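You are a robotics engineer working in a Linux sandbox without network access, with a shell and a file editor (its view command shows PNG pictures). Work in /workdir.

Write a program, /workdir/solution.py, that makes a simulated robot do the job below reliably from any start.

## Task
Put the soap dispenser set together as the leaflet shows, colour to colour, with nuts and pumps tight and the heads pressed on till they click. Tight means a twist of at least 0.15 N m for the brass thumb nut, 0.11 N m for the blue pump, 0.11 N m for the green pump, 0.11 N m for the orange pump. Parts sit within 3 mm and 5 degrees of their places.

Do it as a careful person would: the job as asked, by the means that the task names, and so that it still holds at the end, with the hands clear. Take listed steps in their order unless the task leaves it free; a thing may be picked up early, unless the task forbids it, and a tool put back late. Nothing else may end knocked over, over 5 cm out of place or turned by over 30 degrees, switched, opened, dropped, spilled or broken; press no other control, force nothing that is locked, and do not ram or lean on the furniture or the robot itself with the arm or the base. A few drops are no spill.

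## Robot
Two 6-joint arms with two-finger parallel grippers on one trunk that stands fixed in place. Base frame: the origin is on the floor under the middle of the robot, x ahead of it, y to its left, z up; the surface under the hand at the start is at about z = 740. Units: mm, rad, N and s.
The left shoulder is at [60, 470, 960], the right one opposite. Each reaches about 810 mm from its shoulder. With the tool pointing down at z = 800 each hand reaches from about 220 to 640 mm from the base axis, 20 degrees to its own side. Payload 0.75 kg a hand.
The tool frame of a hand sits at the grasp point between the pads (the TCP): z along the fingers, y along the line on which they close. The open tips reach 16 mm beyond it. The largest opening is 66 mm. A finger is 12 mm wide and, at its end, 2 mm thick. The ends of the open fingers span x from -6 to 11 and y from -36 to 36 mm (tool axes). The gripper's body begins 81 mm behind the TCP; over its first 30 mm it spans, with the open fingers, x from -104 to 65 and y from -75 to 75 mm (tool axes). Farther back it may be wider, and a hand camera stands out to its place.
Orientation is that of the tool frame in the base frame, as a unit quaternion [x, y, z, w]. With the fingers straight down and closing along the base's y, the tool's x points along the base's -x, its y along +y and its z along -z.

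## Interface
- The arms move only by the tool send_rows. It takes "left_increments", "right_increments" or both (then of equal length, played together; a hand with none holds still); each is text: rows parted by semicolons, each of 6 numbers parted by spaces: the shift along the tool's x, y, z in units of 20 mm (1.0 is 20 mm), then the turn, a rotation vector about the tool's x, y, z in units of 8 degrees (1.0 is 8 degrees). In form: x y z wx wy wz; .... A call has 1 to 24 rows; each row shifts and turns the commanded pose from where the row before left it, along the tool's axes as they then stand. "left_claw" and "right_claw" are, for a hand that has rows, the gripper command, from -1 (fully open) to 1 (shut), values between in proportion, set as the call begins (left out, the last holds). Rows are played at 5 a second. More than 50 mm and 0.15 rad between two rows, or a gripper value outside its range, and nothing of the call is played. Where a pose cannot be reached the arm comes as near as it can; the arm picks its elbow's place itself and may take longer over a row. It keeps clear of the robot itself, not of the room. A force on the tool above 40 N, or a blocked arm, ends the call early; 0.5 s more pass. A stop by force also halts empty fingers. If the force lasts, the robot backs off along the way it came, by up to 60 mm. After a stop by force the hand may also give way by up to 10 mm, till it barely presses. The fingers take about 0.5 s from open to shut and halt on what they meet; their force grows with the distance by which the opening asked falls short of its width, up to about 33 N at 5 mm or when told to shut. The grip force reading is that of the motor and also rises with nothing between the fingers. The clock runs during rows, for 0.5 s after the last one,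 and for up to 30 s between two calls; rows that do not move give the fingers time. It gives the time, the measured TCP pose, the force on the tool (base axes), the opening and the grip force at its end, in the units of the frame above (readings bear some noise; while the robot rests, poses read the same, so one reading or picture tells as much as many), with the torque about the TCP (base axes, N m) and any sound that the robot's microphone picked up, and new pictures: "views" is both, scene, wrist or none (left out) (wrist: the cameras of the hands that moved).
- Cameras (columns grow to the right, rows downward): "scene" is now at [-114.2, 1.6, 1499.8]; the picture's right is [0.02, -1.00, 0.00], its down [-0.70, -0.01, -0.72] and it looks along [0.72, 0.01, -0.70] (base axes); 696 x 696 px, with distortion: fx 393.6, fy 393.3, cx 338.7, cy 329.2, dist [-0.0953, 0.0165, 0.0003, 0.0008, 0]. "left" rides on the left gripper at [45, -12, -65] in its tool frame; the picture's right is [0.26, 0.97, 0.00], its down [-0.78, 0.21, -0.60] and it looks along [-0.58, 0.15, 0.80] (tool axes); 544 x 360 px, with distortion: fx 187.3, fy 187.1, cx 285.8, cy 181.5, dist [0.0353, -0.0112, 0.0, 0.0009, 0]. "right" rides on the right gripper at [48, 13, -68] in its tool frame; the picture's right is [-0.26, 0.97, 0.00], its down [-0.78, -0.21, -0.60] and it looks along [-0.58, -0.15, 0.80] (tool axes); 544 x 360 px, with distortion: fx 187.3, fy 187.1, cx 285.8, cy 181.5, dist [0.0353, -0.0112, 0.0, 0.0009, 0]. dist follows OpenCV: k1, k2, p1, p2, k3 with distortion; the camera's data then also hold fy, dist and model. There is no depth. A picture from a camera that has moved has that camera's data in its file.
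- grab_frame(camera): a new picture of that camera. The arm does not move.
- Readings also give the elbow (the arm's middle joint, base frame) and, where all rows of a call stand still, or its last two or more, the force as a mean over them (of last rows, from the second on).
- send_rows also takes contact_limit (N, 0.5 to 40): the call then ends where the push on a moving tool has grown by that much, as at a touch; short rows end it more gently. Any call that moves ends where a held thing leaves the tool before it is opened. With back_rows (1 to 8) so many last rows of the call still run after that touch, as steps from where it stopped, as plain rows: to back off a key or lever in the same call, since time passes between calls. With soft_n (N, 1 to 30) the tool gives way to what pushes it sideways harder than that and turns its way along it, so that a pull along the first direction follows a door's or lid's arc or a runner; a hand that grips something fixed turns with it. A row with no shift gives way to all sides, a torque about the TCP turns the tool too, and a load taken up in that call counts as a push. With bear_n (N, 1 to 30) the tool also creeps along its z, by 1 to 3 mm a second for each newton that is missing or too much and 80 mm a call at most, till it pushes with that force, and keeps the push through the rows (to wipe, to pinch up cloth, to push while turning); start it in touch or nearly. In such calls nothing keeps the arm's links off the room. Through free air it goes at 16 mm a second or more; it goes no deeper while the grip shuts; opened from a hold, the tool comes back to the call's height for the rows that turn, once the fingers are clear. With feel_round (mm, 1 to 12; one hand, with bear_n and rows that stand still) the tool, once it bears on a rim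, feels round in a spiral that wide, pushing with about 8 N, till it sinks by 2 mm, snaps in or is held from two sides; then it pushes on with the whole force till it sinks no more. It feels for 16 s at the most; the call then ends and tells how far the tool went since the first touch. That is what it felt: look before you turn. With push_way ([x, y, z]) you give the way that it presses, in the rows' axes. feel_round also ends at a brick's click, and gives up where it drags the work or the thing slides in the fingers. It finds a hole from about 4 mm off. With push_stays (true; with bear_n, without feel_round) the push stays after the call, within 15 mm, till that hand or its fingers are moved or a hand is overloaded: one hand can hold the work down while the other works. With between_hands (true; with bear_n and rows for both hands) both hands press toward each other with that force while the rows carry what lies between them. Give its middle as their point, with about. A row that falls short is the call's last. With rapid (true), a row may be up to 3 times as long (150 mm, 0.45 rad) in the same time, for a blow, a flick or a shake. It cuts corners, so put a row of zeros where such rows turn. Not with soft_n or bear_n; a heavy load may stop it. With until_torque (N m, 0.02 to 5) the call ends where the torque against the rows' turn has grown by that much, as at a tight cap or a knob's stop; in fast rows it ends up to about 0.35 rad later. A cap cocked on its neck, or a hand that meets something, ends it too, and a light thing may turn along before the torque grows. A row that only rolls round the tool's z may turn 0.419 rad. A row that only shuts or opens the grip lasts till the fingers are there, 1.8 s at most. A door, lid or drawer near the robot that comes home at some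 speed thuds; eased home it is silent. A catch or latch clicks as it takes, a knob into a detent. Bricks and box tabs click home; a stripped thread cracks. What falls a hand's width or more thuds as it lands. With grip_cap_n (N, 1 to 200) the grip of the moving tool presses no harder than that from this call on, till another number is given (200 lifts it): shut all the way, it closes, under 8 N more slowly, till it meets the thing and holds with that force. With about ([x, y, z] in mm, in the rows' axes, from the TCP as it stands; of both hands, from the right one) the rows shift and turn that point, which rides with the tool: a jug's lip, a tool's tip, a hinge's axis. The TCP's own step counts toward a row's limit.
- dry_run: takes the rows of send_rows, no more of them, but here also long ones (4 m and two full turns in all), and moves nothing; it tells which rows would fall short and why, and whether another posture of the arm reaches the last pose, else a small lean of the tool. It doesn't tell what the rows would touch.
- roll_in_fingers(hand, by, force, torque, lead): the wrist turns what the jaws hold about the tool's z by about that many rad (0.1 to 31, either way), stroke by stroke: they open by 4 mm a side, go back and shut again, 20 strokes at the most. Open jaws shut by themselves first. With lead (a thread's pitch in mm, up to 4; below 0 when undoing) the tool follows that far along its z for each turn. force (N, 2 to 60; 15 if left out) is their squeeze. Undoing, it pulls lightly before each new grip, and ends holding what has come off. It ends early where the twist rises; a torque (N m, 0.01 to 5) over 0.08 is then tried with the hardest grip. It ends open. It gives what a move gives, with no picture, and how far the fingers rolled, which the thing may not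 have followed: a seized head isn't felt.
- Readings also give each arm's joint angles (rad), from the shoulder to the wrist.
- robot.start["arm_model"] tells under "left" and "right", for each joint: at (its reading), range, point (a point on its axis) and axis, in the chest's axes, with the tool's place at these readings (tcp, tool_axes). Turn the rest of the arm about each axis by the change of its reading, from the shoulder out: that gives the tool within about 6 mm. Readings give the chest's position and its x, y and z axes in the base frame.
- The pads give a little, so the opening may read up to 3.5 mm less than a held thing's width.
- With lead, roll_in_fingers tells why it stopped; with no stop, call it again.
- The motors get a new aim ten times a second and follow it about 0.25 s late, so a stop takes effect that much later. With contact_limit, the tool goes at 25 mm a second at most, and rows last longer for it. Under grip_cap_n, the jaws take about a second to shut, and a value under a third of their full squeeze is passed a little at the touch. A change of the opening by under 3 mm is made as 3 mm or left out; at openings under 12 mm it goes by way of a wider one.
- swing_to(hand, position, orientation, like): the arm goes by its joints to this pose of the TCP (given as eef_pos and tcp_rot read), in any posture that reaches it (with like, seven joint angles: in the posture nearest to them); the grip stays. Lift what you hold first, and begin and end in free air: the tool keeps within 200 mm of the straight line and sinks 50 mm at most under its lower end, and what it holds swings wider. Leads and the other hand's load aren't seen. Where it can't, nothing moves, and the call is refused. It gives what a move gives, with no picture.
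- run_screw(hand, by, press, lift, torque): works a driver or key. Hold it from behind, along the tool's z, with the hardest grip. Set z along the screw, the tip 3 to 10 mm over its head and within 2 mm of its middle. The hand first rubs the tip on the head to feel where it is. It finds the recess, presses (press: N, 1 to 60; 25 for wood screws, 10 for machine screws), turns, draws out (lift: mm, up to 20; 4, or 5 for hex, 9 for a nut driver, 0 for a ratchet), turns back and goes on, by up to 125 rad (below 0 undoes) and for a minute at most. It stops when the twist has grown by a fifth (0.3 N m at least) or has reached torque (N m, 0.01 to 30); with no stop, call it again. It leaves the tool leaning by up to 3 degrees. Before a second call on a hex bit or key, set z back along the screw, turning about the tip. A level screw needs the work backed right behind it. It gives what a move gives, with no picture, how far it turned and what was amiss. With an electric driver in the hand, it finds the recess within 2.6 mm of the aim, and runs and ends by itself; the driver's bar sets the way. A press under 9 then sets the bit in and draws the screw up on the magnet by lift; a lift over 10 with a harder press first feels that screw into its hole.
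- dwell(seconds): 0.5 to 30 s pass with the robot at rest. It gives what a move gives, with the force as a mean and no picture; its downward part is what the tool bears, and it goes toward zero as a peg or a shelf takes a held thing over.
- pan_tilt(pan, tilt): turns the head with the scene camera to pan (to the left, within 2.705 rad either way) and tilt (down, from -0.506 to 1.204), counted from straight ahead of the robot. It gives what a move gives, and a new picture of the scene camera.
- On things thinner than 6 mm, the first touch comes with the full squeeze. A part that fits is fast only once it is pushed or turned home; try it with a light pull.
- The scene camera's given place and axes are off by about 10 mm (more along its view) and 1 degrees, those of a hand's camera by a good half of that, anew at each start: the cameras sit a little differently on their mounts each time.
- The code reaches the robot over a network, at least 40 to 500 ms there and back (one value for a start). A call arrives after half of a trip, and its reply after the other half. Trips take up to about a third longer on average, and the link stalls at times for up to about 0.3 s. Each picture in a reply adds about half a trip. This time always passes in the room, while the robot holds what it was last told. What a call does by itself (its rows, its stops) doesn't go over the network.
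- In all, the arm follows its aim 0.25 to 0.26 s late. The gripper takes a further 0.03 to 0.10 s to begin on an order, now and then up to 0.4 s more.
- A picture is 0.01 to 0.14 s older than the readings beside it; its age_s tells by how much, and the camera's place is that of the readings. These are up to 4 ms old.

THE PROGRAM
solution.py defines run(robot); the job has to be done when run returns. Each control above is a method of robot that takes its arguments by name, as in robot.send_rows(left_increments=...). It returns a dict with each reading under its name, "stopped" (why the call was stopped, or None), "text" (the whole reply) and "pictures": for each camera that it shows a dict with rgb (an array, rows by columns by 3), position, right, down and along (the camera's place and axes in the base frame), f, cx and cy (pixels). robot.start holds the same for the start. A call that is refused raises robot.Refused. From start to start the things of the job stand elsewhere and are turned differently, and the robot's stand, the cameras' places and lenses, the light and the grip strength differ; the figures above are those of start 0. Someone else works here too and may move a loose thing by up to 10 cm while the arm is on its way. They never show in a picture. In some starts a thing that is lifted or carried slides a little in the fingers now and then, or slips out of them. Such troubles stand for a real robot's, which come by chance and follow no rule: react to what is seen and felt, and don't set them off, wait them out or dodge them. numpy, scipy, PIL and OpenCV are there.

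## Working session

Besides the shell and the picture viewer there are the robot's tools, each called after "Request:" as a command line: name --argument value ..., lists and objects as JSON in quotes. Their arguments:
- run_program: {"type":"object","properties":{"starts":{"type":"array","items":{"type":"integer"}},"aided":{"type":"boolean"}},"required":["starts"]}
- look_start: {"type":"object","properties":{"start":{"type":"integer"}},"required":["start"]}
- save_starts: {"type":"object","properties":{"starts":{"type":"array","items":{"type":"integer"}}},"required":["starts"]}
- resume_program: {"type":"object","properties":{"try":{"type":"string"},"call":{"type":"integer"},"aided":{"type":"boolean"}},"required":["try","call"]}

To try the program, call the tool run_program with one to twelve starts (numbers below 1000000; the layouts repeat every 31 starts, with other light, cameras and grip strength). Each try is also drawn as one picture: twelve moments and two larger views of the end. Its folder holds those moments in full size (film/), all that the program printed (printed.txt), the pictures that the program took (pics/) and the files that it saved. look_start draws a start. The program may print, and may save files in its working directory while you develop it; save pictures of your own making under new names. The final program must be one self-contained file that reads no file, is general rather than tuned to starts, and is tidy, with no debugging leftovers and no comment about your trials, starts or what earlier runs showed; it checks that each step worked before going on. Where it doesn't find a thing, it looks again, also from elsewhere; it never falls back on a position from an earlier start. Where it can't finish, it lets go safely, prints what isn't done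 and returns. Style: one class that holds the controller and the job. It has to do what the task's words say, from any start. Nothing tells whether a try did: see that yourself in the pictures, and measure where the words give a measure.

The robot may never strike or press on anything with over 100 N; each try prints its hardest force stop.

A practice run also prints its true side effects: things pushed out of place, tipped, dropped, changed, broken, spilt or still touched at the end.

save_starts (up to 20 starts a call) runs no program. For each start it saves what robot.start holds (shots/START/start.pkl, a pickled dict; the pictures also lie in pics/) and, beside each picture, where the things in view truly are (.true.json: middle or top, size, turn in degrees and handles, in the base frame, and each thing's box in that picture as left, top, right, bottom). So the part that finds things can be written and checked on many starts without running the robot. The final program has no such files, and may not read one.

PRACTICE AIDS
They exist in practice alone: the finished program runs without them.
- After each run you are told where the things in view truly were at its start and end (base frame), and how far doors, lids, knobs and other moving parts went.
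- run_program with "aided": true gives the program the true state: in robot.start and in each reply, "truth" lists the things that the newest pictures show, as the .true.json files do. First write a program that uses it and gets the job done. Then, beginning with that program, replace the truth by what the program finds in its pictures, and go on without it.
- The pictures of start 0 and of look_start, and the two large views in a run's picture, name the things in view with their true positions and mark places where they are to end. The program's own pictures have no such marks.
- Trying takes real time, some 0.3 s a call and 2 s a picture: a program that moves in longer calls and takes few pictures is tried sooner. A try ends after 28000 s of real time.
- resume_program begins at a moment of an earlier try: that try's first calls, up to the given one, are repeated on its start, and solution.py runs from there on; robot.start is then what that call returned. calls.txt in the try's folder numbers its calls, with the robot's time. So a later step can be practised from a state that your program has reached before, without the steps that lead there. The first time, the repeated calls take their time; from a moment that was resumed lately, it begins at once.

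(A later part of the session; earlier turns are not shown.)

Request:
run_program --starts '[1,3,4,7,8,11,12,14,16,21,23,26]' --aided true

```text
start 1: the program ran to its end; ended at 200 s after 117 calls; force stops 0; side effects: none; picture: runs/034_start1/film.png
truly, at the start (base frame, mm): neck bar middle [312.0, 213.0, 759.0], turned -93.0 degrees; blue dispenser bottle middle [466.0, 618.0, 800.0], turned -50.0 degrees; green dispenser bottle middle [600.0, 184.0, 800.0], turned -137.0 degrees; orange dispenser bottle middle [297.0, 453.0, 800.0], turned 111.0 degrees; brass thumb nut middle [384.0, 433.0, 748.0], turned -123.0 degrees; brass thumb nut middle [460.0, 496.0, 748.0], turned -165.0 degrees; blue pump middle [363.0, 80.0, 754.0], turned 106.0 degrees; blue pump head middle [579.0, 6.0, 751.0], turned -129.0 degrees; green pump middle [551.0, -62.0, 754.0], turned -143.0 degrees; green pump head middle [373.0, -166.0, 751.0], turned -20.0 degrees; orange pump middle [430.0, -138.0, 754.0], turned 173.0 degrees; orange pump head middle [363.0, -350.0, 751.0], turned 133.0 degrees; peg board middle [331.0, -98.0, 752.0], turned -93.0 degrees; bar rest middle [312.0, 213.0, 748.0], turned -93.0 degrees; dispenser stand middle [468.0, 100.0, 803.0], turned -90.0 degrees; pump holder middle [504.0, -235.0, 794.0], turned -92.0 degrees
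truly, at the end (base frame, mm): neck bar middle [312.0, 213.0, 759.0], turned -93.0 degrees; blue dispenser bottle middle [466.0, 618.0, 800.0], turned -50.0 degrees; green dispenser bottle middle [600.0, 184.0, 800.0], turned -137.0 degrees; orange dispenser bottle middle [297.0, 453.0, 800.0], turned 111.0 degrees; brass thumb nut middle [384.0, 433.0, 748.0], turned -123.0 degrees; brass thumb nut middle [460.0, 496.0, 748.0], turned -165.0 degrees; blue pump middle [363.0, 80.0, 754.0], turned 106.0 degrees; blue pump head middle [579.0, 6.0, 751.0], turned -129.0 degrees; green pump middle [551.0, -62.0, 754.0], turned -143.0 degrees; green pump head middle [373.0, -166.0, 751.0], turned -20.0 degrees; orange pump middle [430.0, -138.0, 754.0], turned 173.0 degrees; orange pump head middle [363.0, -350.0, 751.0], turned 133.0 degrees
share 0.7900974805043867
[469.9 103.1 740.1] 0.2665068541228211 [711.9 194.7 740.2] 133.0049512386322

start 3: the program ran to its end; ended at 187 s after 122 calls; force stops 0; side effects: none; picture: runs/034_start3/film.png
truly, at the start (base frame, mm): neck bar middle [359.0, -2.0, 759.0], turned -85.0 degrees; blue dispenser bottle middle [385.0, 362.0, 800.0], turned 165.0 degrees; green dispenser bottle middle [291.0, 230.0, 800.0], turned -59.0 degrees; orange dispenser bottle middle [440.0, 453.0, 800.0], turned 100.0 degrees; brass thumb nut middle [561.0, 63.0, 748.0], turned -33.0 degrees; brass thumb nut middle [682.0, 298.0, 748.0], turned -1.0 degrees; blue pump middle [467.0, -445.0, 754.0], turned 159.0 degrees; blue pump head middle [312.0, -312.0, 751.0], turned 105.0 degrees; green pump middle [244.0, -137.0, 754.0], turned -105.0 degrees; green pump head middle [581.0, -299.0, 751.0], turned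 99.0 degrees; orange pump middle [448.0, -371.0, 758.0], turned 114.0 degrees; orange pump head middle [358.0, -211.0, 751.0], turned 98.0 degrees; bar rest middle [359.0, -2.0, 748.0], turned -85.0 degrees; dispenser stand middle [468.0, 0.0, 803.0], turned -90.0 degrees; peg board middle [347.0, -324.0, 752.0], turned -88.0 degrees; pump holder middle [490.0, -335.0, 794.0], turned -86.0 degrees
truly, at the end (base frame, mm): neck bar middle [359.0, -2.0, 759.0], turned -85.0 degrees; blue dispenser bottle middle [385.0, 362.0, 800.0], turned 165.0 degrees; green dispenser bottle middle [291.0, 230.0, 800.0], turned -59.0 degrees; orange dispenser bottle middle [440.0, 453.0, 800.0], turned 100.0 degrees; brass thumb nut middle [561.0, 63.0, 748.0], turned -33.0 degrees; brass thumb nut middle [682.0, 298.0, 748.0], turned -1.0 degrees; blue pump middle [467.0, -445.0, 754.0], turned 159.0 degrees; blue pump head middle [312.0, -312.0, 751.0], turned 105.0 degrees; green pump middle [244.0, -137.0, 754.0], turned -105.0 degrees; green pump head middle [581.0, -299.0, 751.0], turned 99.0 degrees; orange pump middle [448.0, -371.0, 758.0], turned 114.0 degrees; orange pump head middle [358.0, -211.0, 751.0], turned 98.0 degrees; pump holder middle [490.0, -335.0, 794.0], turned -86.0 degrees
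share 0.7712564309438069
[472.8   0.8 740. ] 0.04507438423157922 [665.8  -7.8 740. ] 130.99237084388733

start 4: the program ran to its end; ended at 217 s after 116 calls; force stops 0; side effects: none; picture: runs/034_start4/film.png
truly, at the start (base frame, mm): neck bar middle [344.0, 144.0, 759.0], turned -99.0 degrees; blue dispenser bottle middle [494.0, 442.0, 800.0], turned -137.0 degrees; green dispenser bottle middle [705.0, 491.0, 800.0], turned -24.0 degrees; orange dispenser bottle middle [356.0, 366.0, 800.0], turned -91.0 degrees; brass thumb nut middle [339.0, 460.0, 748.0], turned 77.0 degrees; brass thumb nut middle [478.0, 342.0, 748.0], turned 67.0 degrees; blue pump middle [703.0, -167.0, 754.0], turned 2.0 degrees; blue pump head middle [311.0, -130.0, 751.0], turned -20.0 degrees; green pump middle [668.0, -116.0, 753.0], turned -5.0 degrees; green pump head middle [313.0, -65.0, 751.0], turned 65.0 degrees; orange pump middle [441.0, 61.0, 754.0], turned 80.0 degrees; orange pump head middle [600.0, 20.0, 751.0], turned 48.0 degrees; peg board middle [398.0, -160.0, 752.0], turned -90.0 degrees; bar rest middle [344.0, 144.0, 748.0], turned -99.0 degrees; pump holder middle [589.0, -187.0, 794.0], turned -95.0 degrees; dispenser stand middle [518.0, 150.0, 803.0], turned -90.0 degrees
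truly, at the end (base frame, mm): neck bar middle [344.0, 144.0, 759.0], turned -99.0 degrees; blue dispenser bottle middle [494.0, 442.0, 800.0], turned -137.0 degrees; green dispenser bottle middle [705.0, 491.0, 800.0], turned -24.0 degrees; orange dispenser bottle middle [356.0, 366.0, 800.0], turned -91.0 degrees; brass thumb nut middle [339.0, 460.0, 748.0], turned 77.0 degrees; brass thumb nut middle [478.0, 342.0, 748.0], turned 67.0 degrees; blue pump middle [703.0, -167.0, 754.0], turned 2.0 degrees; blue pump head middle [311.0, -130.0, 751.0], turned -20.0 degrees; green pump middle [668.0, -116.0, 753.0], turned -5.0 degrees; green pump head middle [313.0, -65.0, 751.0], turned 65.0 degrees; orange pump middle [441.0, 61.0, 754.0], turned 80.0 degrees; orange pump head middle [600.0, 20.0, 751.0], turned 48.0 degrees
share 0.7676582793298743
[521.8 149.8 740.3] 0.0015995724101812415 [752.8 140.4 740.4] 140.55763745307922

start 7: the program ran to its end; ended at 223 s after 117 calls; force stops 0; side effects: none; picture: runs/034_start7/film.png
truly, at the start (base frame, mm): neck bar middle [306.0, 121.0, 759.0], turned -87.0 degrees; blue dispenser bottle middle [453.0, 447.0, 800.0], turned 136.0 degrees; green dispenser bottle middle [593.0, 78.0, 800.0], turned -62.0 degrees; orange dispenser bottle middle [355.0, 352.0, 800.0], turned -169.0 degrees; brass thumb nut middle [464.0, 348.0, 748.0], turned 1.0 degrees; brass thumb nut middle [619.0, 342.0, 748.0], turned -168.0 degrees; blue pump middle [532.0, -212.0, 754.0], turned -21.0 degrees; blue pump head middle [567.0, -298.0, 751.0], turned 28.0 degrees; green pump middle [478.0, -476.0, 754.0], turned -104.0 degrees; green pump head middle [300.0, -293.0, 763.0], turned -175.0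 degrees; orange pump middle [598.0, -20.0, 754.0], turned 0.0 degrees; orange pump head middle [233.0, -28.0, 751.0], turned -170.0 degrees; bar rest middle [306.0, 121.0, 748.0], turned -87.0 degrees; dispenser stand middle [468.0, 50.0, 803.0], turned -90.0 degrees; peg board middle [306.0, -210.0, 752.0], turned -95.0 degrees; pump holder middle [466.0, -324.0, 794.0], turned -79.0 degrees
truly, at the end (base frame, mm): neck bar middle [306.0, 121.0, 759.0], turned -87.0 degrees; blue dispenser bottle middle [453.0, 447.0, 800.0], turned 136.0 degrees; green dispenser bottle middle [593.0, 78.0, 800.0], turned -62.0 degrees; orange dispenser bottle middle [355.0, 352.0, 800.0], turned -169.0 degrees; brass thumb nut middle [464.0, 348.0, 748.0], turned 1.0 degrees; brass thumb nut middle [619.0, 342.0, 748.0], turned -168.0 degrees; blue pump middle [532.0, -212.0, 754.0], turned -21.0 degrees; blue pump head middle [567.0, -298.0, 751.0], turned 28.0 degrees; green pump middle [478.0, -476.0, 754.0], turned -104.0 degrees; green pump head middle [300.0, -293.0, 763.0], turned -175.0 degrees; orange pump middle [598.0, -20.0, 754.0], turned 0.0 degrees; orange pump head middle [233.0, -28.0, 751.0], turned -170.0 degrees; pump holder middle [466.0, -324.0, 794.0], turned -79.0 degrees
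share 0.6532245881968209
[462.7  49.  740.3] 0.14767223808654448 [709.7 126.3 740.8] 145.6909601688385

start 8: the program ran to its end; ended at 180 s after 116 calls; force stops 0; side effects: none; picture: runs/034_start8/film.png
truly, at the start (base frame, mm): neck bar middle [320.0, -66.0, 759.0], turned -88.0 degrees; blue dispenser bottle middle [540.0, 187.0, 800.0], turned -93.0 degrees; green dispenser bottle middle [392.0, 210.0, 800.0], turned 162.0 degrees; orange dispenser bottle middle [576.0, 284.0, 800.0], turned 78.0 degrees; brass thumb nut middle [379.0, 98.0, 748.0], turned 47.0 degrees; brass thumb nut middle [596.0, 46.0, 748.0], turned 101.0 degrees; blue pump middle [612.0, -200.0, 754.0], turned -146.0 degrees; blue pump head middle [299.0, -468.0, 751.0], turned 31.0 degrees; green pump middle [580.0, -267.0, 758.0], turned 51.0 degrees; orange pump middle [454.0, -380.0, 752.0], turned -158.0 degrees; orange pump head middle [551.0, -521.0, 751.0], turned -109.0 degrees; bar rest middle [320.0, -66.0, 748.0], turned -88.0 degrees; dispenser stand middle [518.0, -50.0, 803.0], turned -90.0 degrees; peg board middle [351.0, -351.0, 752.0], turned -106.0 degrees; pump holder middle [538.0, -370.0, 794.0], turned -90.0 degrees
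truly, at the end (base frame, mm): neck bar middle [320.0, -66.0, 759.0], turned -88.0 degrees; blue dispenser bottle middle [540.0, 187.0, 800.0], turned -93.0 degrees; green dispenser bottle middle [392.0, 210.0, 800.0], turned 162.0 degrees; orange dispenser bottle middle [576.0, 284.0, 800.0], turned 78.0 degrees; brass thumb nut middle [379.0, 98.0, 748.0], turned 47.0 degrees; brass thumb nut middle [596.0, 46.0, 748.0], turned 101.0 degrees; blue pump middle [612.0, -200.0, 754.0], turned -146.0 degrees; blue pump head middle [299.0, -468.0, 751.0], turned 31.0 degrees; green pump middle [580.0, -267.0, 758.0], turned 51.0 degrees; green pump head middle [617.0, -386.0, 751.0], turned 40.0 degrees; orange pump middle [454.0, -380.0, 752.0], turned -158.0 degrees; orange pump head middle [551.0, -521.0, 751.0], turned -109.0 degrees; pump holder middle [538.0, -370.0, 794.0], turned -90.0 degrees
share 0.776124852061673
[522.9 -40.9 739.9] 1.2852022560176866 [757.7 -86.1 739.6] 123.78006505966187

start 11: the program ran to its end; ended at 173 s after 120 calls; force stops 0; side effects: none; picture: runs/034_start11/film.png
truly, at the start (base frame, mm): neck bar middle [353.0, 41.0, 759.0], turned -74.0 degrees; blue dispenser bottle middle [576.0, 190.0, 800.0], turned 151.0 degrees; green dispenser bottle middle [622.0, -24.0, 800.0], turned -19.0 degrees; orange dispenser bottle middle [458.0, 353.0, 800.0], turned 14.0 degrees; brass thumb nut middle [392.0, 288.0, 748.0], turned -172.0 degrees; brass thumb nut middle [484.0, 171.0, 748.0], turned 85.0 degrees; blue pump middle [454.0, -372.0, 754.0], turned 89.0 degrees; blue pump head middle [310.0, -246.0, 751.0], turned -100.0 degrees; green pump middle [487.0, -444.0, 754.0], turned -180.0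 degrees; green pump head middle [633.0, -284.0, 751.0], turned -139.0 degrees; orange pump middle [681.0, -159.0, 754.0], turned -63.0 degrees; peg board middle [398.0, -360.0, 752.0], turned -90.0 degrees; pump holder middle [538.0, -370.0, 794.0], turned -90.0 degrees; dispenser stand middle [518.0, -50.0, 803.0], turned -90.0 degrees; bar rest middle [353.0, 41.0, 748.0], turned -74.0 degrees
truly, at the end (base frame, mm): neck bar middle [353.0, 41.0, 759.0], turned -74.0 degrees; blue dispenser bottle middle [576.0, 190.0, 800.0], turned 151.0 degrees; green dispenser bottle middle [622.0, -24.0, 800.0], turned -19.0 degrees; orange dispenser bottle middle [458.0, 353.0, 800.0], turned 14.0 degrees; brass thumb nut middle [392.0, 288.0, 748.0], turned -172.0 degrees; brass thumb nut middle [484.0, 171.0, 748.0], turned 85.0 degrees; blue pump middle [454.0, -372.0, 754.0], turned 89.0 degrees; blue pump head middle [310.0, -246.0, 751.0], turned -100.0 degrees; green pump middle [487.0, -444.0, 754.0], turned -180.0 degrees; green pump head middle [633.0, -284.0, 751.0], turned -139.0 degrees; orange pump middle [681.0, -159.0, 754.0], turned -63.0 degrees; orange pump head middle [620.0, -368.0, 751.0], turned -47.0 degrees; pump holder middle [538.0, -370.0, 794.0], turned -90.0 degrees; peg board middle [398.0, -360.0, 752.0], turned -90.0 degrees
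share 0.7499954008787222
[520.1 -49.1 739.9] 0.2503777303191007 [737.9 -52.8 740.2] 125.69017481803894

start 12: the program ran to its end; ended at 199 s after 116 calls; force stops 0; side effects: none; picture: runs/034_start12/film.png
truly, at the start (base frame, mm): neck bar middle [281.0, 126.0, 759.0], turned -95.0 degrees; blue dispenser bottle middle [527.0, 394.0, 800.0], turned 32.0 degrees; green dispenser bottle middle [566.0, 191.0, 800.0], turned 85.0 degrees; orange dispenser bottle middle [298.0, 460.0, 800.0], turned 16.0 degrees; brass thumb nut middle [389.0, -19.0, 748.0], turned -109.0 degrees; brass thumb nut middle [328.0, 372.0, 748.0], turned 106.0 degrees; blue pump middle [547.0, -188.0, 754.0], turned 136.0 degrees; blue pump head middle [583.0, -279.0, 751.0], turned 111.0 degrees; green pump middle [542.0, -88.0, 754.0], turned -113.0 degrees; green pump head middle [299.0, -310.0, 751.0], turned -111.0 degrees; orange pump middle [572.0, 71.0, 754.0], turned 50.0 degrees; orange pump head middle [311.0, -345.0, 751.0], turned 157.0 degrees; peg board middle [314.0, -156.0, 752.0], turned -114.0 degrees; pump holder middle [488.0, -220.0, 794.0], turned -90.0 degrees; bar rest middle [281.0, 126.0, 748.0], turned -95.0 degrees; dispenser stand middle [468.0, 100.0, 803.0], turned -90.0 degrees
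truly, at the end (base frame, mm): neck bar middle [281.0, 126.0, 759.0], turned -95.0 degrees; blue dispenser bottle middle [527.0, 394.0, 800.0], turned 32.0 degrees; green dispenser bottle middle [566.0, 191.0, 800.0], turned 85.0 degrees; orange dispenser bottle middle [298.0, 460.0, 800.0], turned 16.0 degrees; brass thumb nut middle [389.0, -19.0, 748.0], turned -109.0 degrees; brass thumb nut middle [328.0, 372.0, 748.0], turned 106.0 degrees; blue pump middle [547.0, -188.0, 754.0], turned 136.0 degrees; blue pump head middle [583.0, -279.0, 751.0], turned 111.0 degrees; green pump middle [542.0, -88.0, 754.0], turned -113.0 degrees; green pump head middle [299.0, -310.0, 751.0], turned -111.0 degrees; orange pump middle [572.0, 71.0, 754.0], turned 50.0 degrees; orange pump head middle [311.0, -345.0, 751.0], turned 157.0 degrees
share 0.7369756251577484
[463.8  95.5 739.9] -0.22526820792343574 [697.7 135.3 739.6] 132.86160802841187

start 14: the program ran to its end; ended at 175 s after 113 calls; force stops 0; side effects: none; picture: runs/034_start14/film.png
truly, at the start (base frame, mm): neck bar middle [358.0, 77.0, 759.0], turned -87.0 degrees; blue dispenser bottle middle [278.0, 288.0, 800.0], turned -172.0 degrees; green dispenser bottle middle [613.0, 248.0, 800.0], turned 145.0 degrees; orange dispenser bottle middle [363.0, 520.0, 800.0], turned 170.0 degrees; brass thumb nut middle [606.0, -74.0, 748.0], turned 149.0 degrees; brass thumb nut middle [463.0, 426.0, 748.0], turned 151.0 degrees; blue pump middle [400.0, -483.0, 754.0], turned 129.0 degrees; green pump middle [236.0, -303.0, 754.0], turned 96.0 degrees; green pump head middle [246.0, -126.0, 751.0], turned 161.0 degrees; orange pump middle [608.0, -6.0, 754.0], turned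 60.0 degrees; orange pump head middle [343.0, -380.0, 763.0], turned 71.0 degrees; peg board middle [365.0, -304.0, 752.0], turned -91.0 degrees; pump holder middle [488.0, -270.0, 794.0], turned -90.0 degrees; bar rest middle [358.0, 77.0, 748.0], turned -87.0 degrees; dispenser stand middle [468.0, 50.0, 803.0], turned -90.0 degrees
truly, at the end (base frame, mm): neck bar middle [358.0, 77.0, 759.0], turned -87.0 degrees; blue dispenser bottle middle [278.0, 288.0, 800.0], turned -172.0 degrees; green dispenser bottle middle [613.0, 248.0, 800.0], turned 145.0 degrees; orange dispenser bottle middle [363.0, 520.0, 800.0], turned 170.0 degrees; brass thumb nut middle [606.0, -74.0, 748.0], turned 149.0 degrees; brass thumb nut middle [463.0, 426.0, 748.0], turned 151.0 degrees; blue pump middle [400.0, -483.0, 754.0], turned 129.0 degrees; blue pump head middle [565.0, -275.0, 751.0], turned 11.0 degrees; green pump middle [236.0, -303.0, 754.0], turned 96.0 degrees; green pump head middle [246.0, -126.0, 751.0], turned 161.0 degrees; orange pump middle [608.0, -6.0, 754.0], turned 60.0 degrees; orange pump head middle [343.0, -380.0, 763.0], turned 71.0 degrees
share 0.7785398386526798
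[469.5  53.4 739.8] 0.5780595067885038 [705.7  40.9 739.5] 125.39096903800964

start 16: the program ran to its end; ended at 173 s after 115 calls; force stops 0; side effects: none; picture: runs/034_start16/film.png
truly, at the start (base frame, mm): neck bar middle [272.0, -81.0, 759.0], turned -93.0 degrees; blue dispenser bottle middle [402.0, 275.0, 800.0], turned -149.0 degrees; green dispenser bottle middle [366.0, 156.0, 800.0], turned 126.0 degrees; orange dispenser bottle middle [388.0, 382.0, 800.0], turned 163.0 degrees; brass thumb nut middle [555.0, 19.0, 748.0], turned -32.0 degrees; brass thumb nut middle [460.0, 168.0, 748.0], turned 114.0 degrees; blue pump middle [621.0, -175.0, 753.0], turned 171.0 degrees; blue pump head middle [381.0, -154.0, 751.0], turned 27.0 degrees; green pump middle [630.0, -559.0, 754.0], turned -136.0 degrees; green pump head middle [276.0, -425.0, 751.0], turned -147.0 degrees; orange pump middle [610.0, -88.0, 754.0], turned 89.0 degrees; orange pump head middle [240.0, -298.0, 751.0], turned 32.0 degrees; peg board middle [348.0, -410.0, 752.0], turned -90.0 degrees; bar rest middle [272.0, -81.0, 748.0], turned -93.0 degrees; dispenser stand middle [468.0, -100.0, 803.0], turned -90.0 degrees; pump holder middle [522.0, -477.0, 794.0], turned -58.0 degrees
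truly, at the end (base frame, mm): neck bar middle [272.0, -81.0, 759.0], turned -93.0 degrees; blue dispenser bottle middle [402.0, 275.0, 800.0], turned -149.0 degrees; green dispenser bottle middle [366.0, 156.0, 800.0], turned 126.0 degrees; orange dispenser bottle middle [388.0, 382.0, 800.0], turned 163.0 degrees; brass thumb nut middle [555.0, 19.0, 748.0], turned -32.0 degrees; brass thumb nut middle [460.0, 168.0, 748.0], turned 114.0 degrees; blue pump middle [621.0, -175.0, 753.0], turned 171.0 degrees; blue pump head middle [381.0, -154.0, 751.0], turned 27.0 degrees; green pump middle [630.0, -559.0, 754.0], turned -136.0 degrees; green pump head middle [276.0, -425.0, 751.0], turned -147.0 degrees; orange pump middle [610.0, -88.0, 754.0], turned 89.0 degrees; orange pump head middle [240.0, -298.0, 751.0], turned 32.0 degrees; pump holder middle [522.0, -477.0, 794.0], turned -58.0 degrees; peg board middle [348.0, -410.0, 752.0], turned -90.0 degrees
share 0.7072543459352146
[ 474.2 -107.6  740. ] -0.9473588738676065 [687.6 -44.6 740.2] 123.128005027771

start 21: the program ran to its end; ended at 178 s after 115 calls; force stops 0; side effects: none; picture: runs/034_start21/film.png
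truly, at the start (base frame, mm): neck bar middle [359.0, 157.0, 759.0], turned -109.0 degrees; blue dispenser bottle middle [572.0, 389.0, 800.0], turned 70.0 degrees; green dispenser bottle middle [507.0, 636.0, 800.0], turned 125.0 degrees; orange dispenser bottle middle [420.0, 446.0, 800.0], turned 108.0 degrees; brass thumb nut middle [606.0, 288.0, 748.0], turned 30.0 degrees; brass thumb nut middle [582.0, 538.0, 748.0], turned 175.0 degrees; blue pump middle [615.0, -245.0, 754.0], turned -62.0 degrees; blue pump head middle [505.0, -335.0, 751.0], turned 1.0 degrees; green pump middle [607.0, 54.0, 754.0], turned 75.0 degrees; green pump head middle [483.0, -170.0, 750.0], turned -100.0 degrees; orange pump middle [629.0, -57.0, 754.0], turned 45.0 degrees; orange pump head middle [381.0, -105.0, 751.0], turned 63.0 degrees; bar rest middle [359.0, 157.0, 748.0], turned -109.0 degrees; peg board middle [384.0, -210.0, 752.0], turned -68.0 degrees; pump holder middle [538.0, -170.0, 794.0], turned -90.0 degrees; dispenser stand middle [518.0, 150.0, 803.0], turned -90.0 degrees
truly, at the end (base frame, mm): neck bar middle [359.0, 157.0, 759.0], turned -109.0 degrees; blue dispenser bottle middle [572.0, 389.0, 800.0], turned 70.0 degrees; green dispenser bottle middle [507.0, 636.0, 800.0], turned 125.0 degrees; orange dispenser bottle middle [420.0, 446.0, 800.0], turned 108.0 degrees; brass thumb nut middle [606.0, 288.0, 748.0], turned 30.0 degrees; brass thumb nut middle [582.0, 538.0, 748.0], turned 175.0 degrees; blue pump middle [615.0, -245.0, 754.0], turned -62.0 degrees; blue pump head middle [505.0, -335.0, 751.0], turned 1.0 degrees; green pump middle [607.0, 54.0, 754.0], turned 75.0 degrees; green pump head middle [483.0, -170.0, 750.0],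 turned -100.0 degrees; orange pump middle [629.0, -57.0, 754.0], turned 45.0 degrees; orange pump head middle [381.0, -105.0, 751.0], turned 63.0 degrees
share 0.7091347343973533
[517.7 152.5 740.1] 0.30120398952418537 [756.5 164.8 740.3] 124.5982723236084

start 23: the program ran to its end; ended at 191 s after 118 calls; force stops 0; side effects: none; picture: runs/034_start23/film.png
truly, at the start (base frame, mm): neck bar middle [318.0, -23.0, 759.0], turned -115.0 degrees; blue dispenser bottle middle [570.0, -11.0, 800.0], turned -83.0 degrees; green dispenser bottle middle [609.0, 209.0, 800.0], turned -106.0 degrees; orange dispenser bottle middle [442.0, 243.0, 800.0], turned -13.0 degrees; brass thumb nut middle [612.0, -94.0, 748.0], turned 154.0 degrees; brass thumb nut middle [342.0, 199.0, 748.0], turned 67.0 degrees; blue pump middle [374.0, -466.0, 754.0], turned 17.0 degrees; blue pump head middle [261.0, -326.0, 751.0], turned 105.0 degrees; green pump middle [549.0, -466.0, 754.0], turned -40.0 degrees; green pump head middle [418.0, -401.0, 751.0], turned 156.0 degrees; orange pump middle [470.0, -366.0, 753.0], turned -18.0 degrees; orange pump head middle [514.0, -516.0, 751.0], turned -111.0 degrees; bar rest middle [318.0, -23.0, 748.0], turned -115.0 degrees; dispenser stand middle [468.0, 0.0, 803.0], turned -90.0 degrees; pump holder middle [524.0, -372.0, 794.0], turned -117.0 degrees; peg board middle [404.0, -300.0, 752.0], turned -117.0 degrees
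truly, at the end (base frame, mm): neck bar middle [318.0, -23.0, 759.0], turned -115.0 degrees; blue dispenser bottle middle [570.0, -11.0, 800.0], turned -83.0 degrees; green dispenser bottle middle [609.0, 209.0, 800.0], turned -106.0 degrees; orange dispenser bottle middle [442.0, 243.0, 800.0], turned -13.0 degrees; brass thumb nut middle [612.0, -94.0, 748.0], turned 154.0 degrees; brass thumb nut middle [342.0, 199.0, 748.0], turned 67.0 degrees; blue pump middle [374.0, -466.0, 754.0], turned 17.0 degrees; blue pump head middle [261.0, -326.0, 751.0], turned 105.0 degrees; green pump middle [549.0, -466.0, 754.0], turned -40.0 degrees; green pump head middle [418.0, -401.0, 751.0], turned 156.0 degrees; orange pump middle [470.0, -366.0, 753.0], turned -18.0 degrees; orange pump head middle [514.0, -516.0, 751.0], turned -111.0 degrees; pump holder middle [524.0, -372.0, 794.0], turned -117.0 degrees
share 0.7168823075433682
[475.   -2.2 740.1] -0.2282219259788692 [708.7  38.6 740.3] 129.50726771354675

start 26: the program ran to its end; ended at 226 s after 121 calls; force stops 0; side effects: none; picture: runs/034_start26/film.png
truly, at the start (base frame, mm): neck bar middle [329.0, 8.0, 759.0], turned -88.0 degrees; blue dispenser bottle middle [586.0, 73.0, 800.0], turned 134.0 degrees; green dispenser bottle middle [442.0, 393.0, 800.0], turned 166.0 degrees; orange dispenser bottle middle [303.0, 232.0, 800.0], turned -58.0 degrees; brass thumb nut middle [435.0, 307.0, 748.0], turned -73.0 degrees; brass thumb nut middle [538.0, 351.0, 748.0], turned -30.0 degrees; blue pump middle [555.0, -177.0, 754.0], turned -173.0 degrees; blue pump head middle [595.0, -247.0, 751.0], turned 44.0 degrees; green pump head middle [301.0, -191.0, 751.0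], turned -93.0 degrees; orange pump middle [465.0, -315.0, 754.0], turned 19.0 degrees; orange pump head middle [235.0, -363.0, 751.0], turned -31.0 degrees; bar rest middle [329.0, 8.0, 748.0], turned -88.0 degrees; dispenser stand middle [468.0, 0.0, 803.0], turned -90.0 degrees; peg board middle [348.0, -310.0, 752.0], turned -90.0 degrees; pump holder middle [492.0, -342.0, 794.0], turned -96.0 degrees
truly, at the end (base frame, mm): neck bar middle [329.0, 8.0, 759.0], turned -88.0 degrees; blue dispenser bottle middle [586.0, 73.0, 800.0], turned 134.0 degrees; green dispenser bottle middle [442.0, 393.0, 800.0], turned 166.0 degrees; orange dispenser bottle middle [303.0, 232.0, 800.0], turned -58.0 degrees; brass thumb nut middle [435.0, 307.0, 748.0], turned -73.0 degrees; brass thumb nut middle [538.0, 351.0, 748.0], turned -30.0 degrees; blue pump middle [555.0, -177.0, 754.0], turned -173.0 degrees; blue pump head middle [595.0, -247.0, 751.0], turned 44.0 degrees; green pump middle [576.0, -403.0, 754.0], turned -101.0 degrees; green pump head middle [301.0, -191.0, 751.0], turned -93.0 degrees; orange pump middle [465.0, -315.0, 754.0], turned 19.0 degrees; orange pump head middle [235.0, -363.0, 751.0], turned -31.0 degrees; pump holder middle [492.0, -342.0, 794.0], turned -96.0 degrees
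share 0.7446374497619799
[472.2   7.3 739.8] 0.5964011418952817 [675.4  14.6 739.9] 151.81735754013062
```

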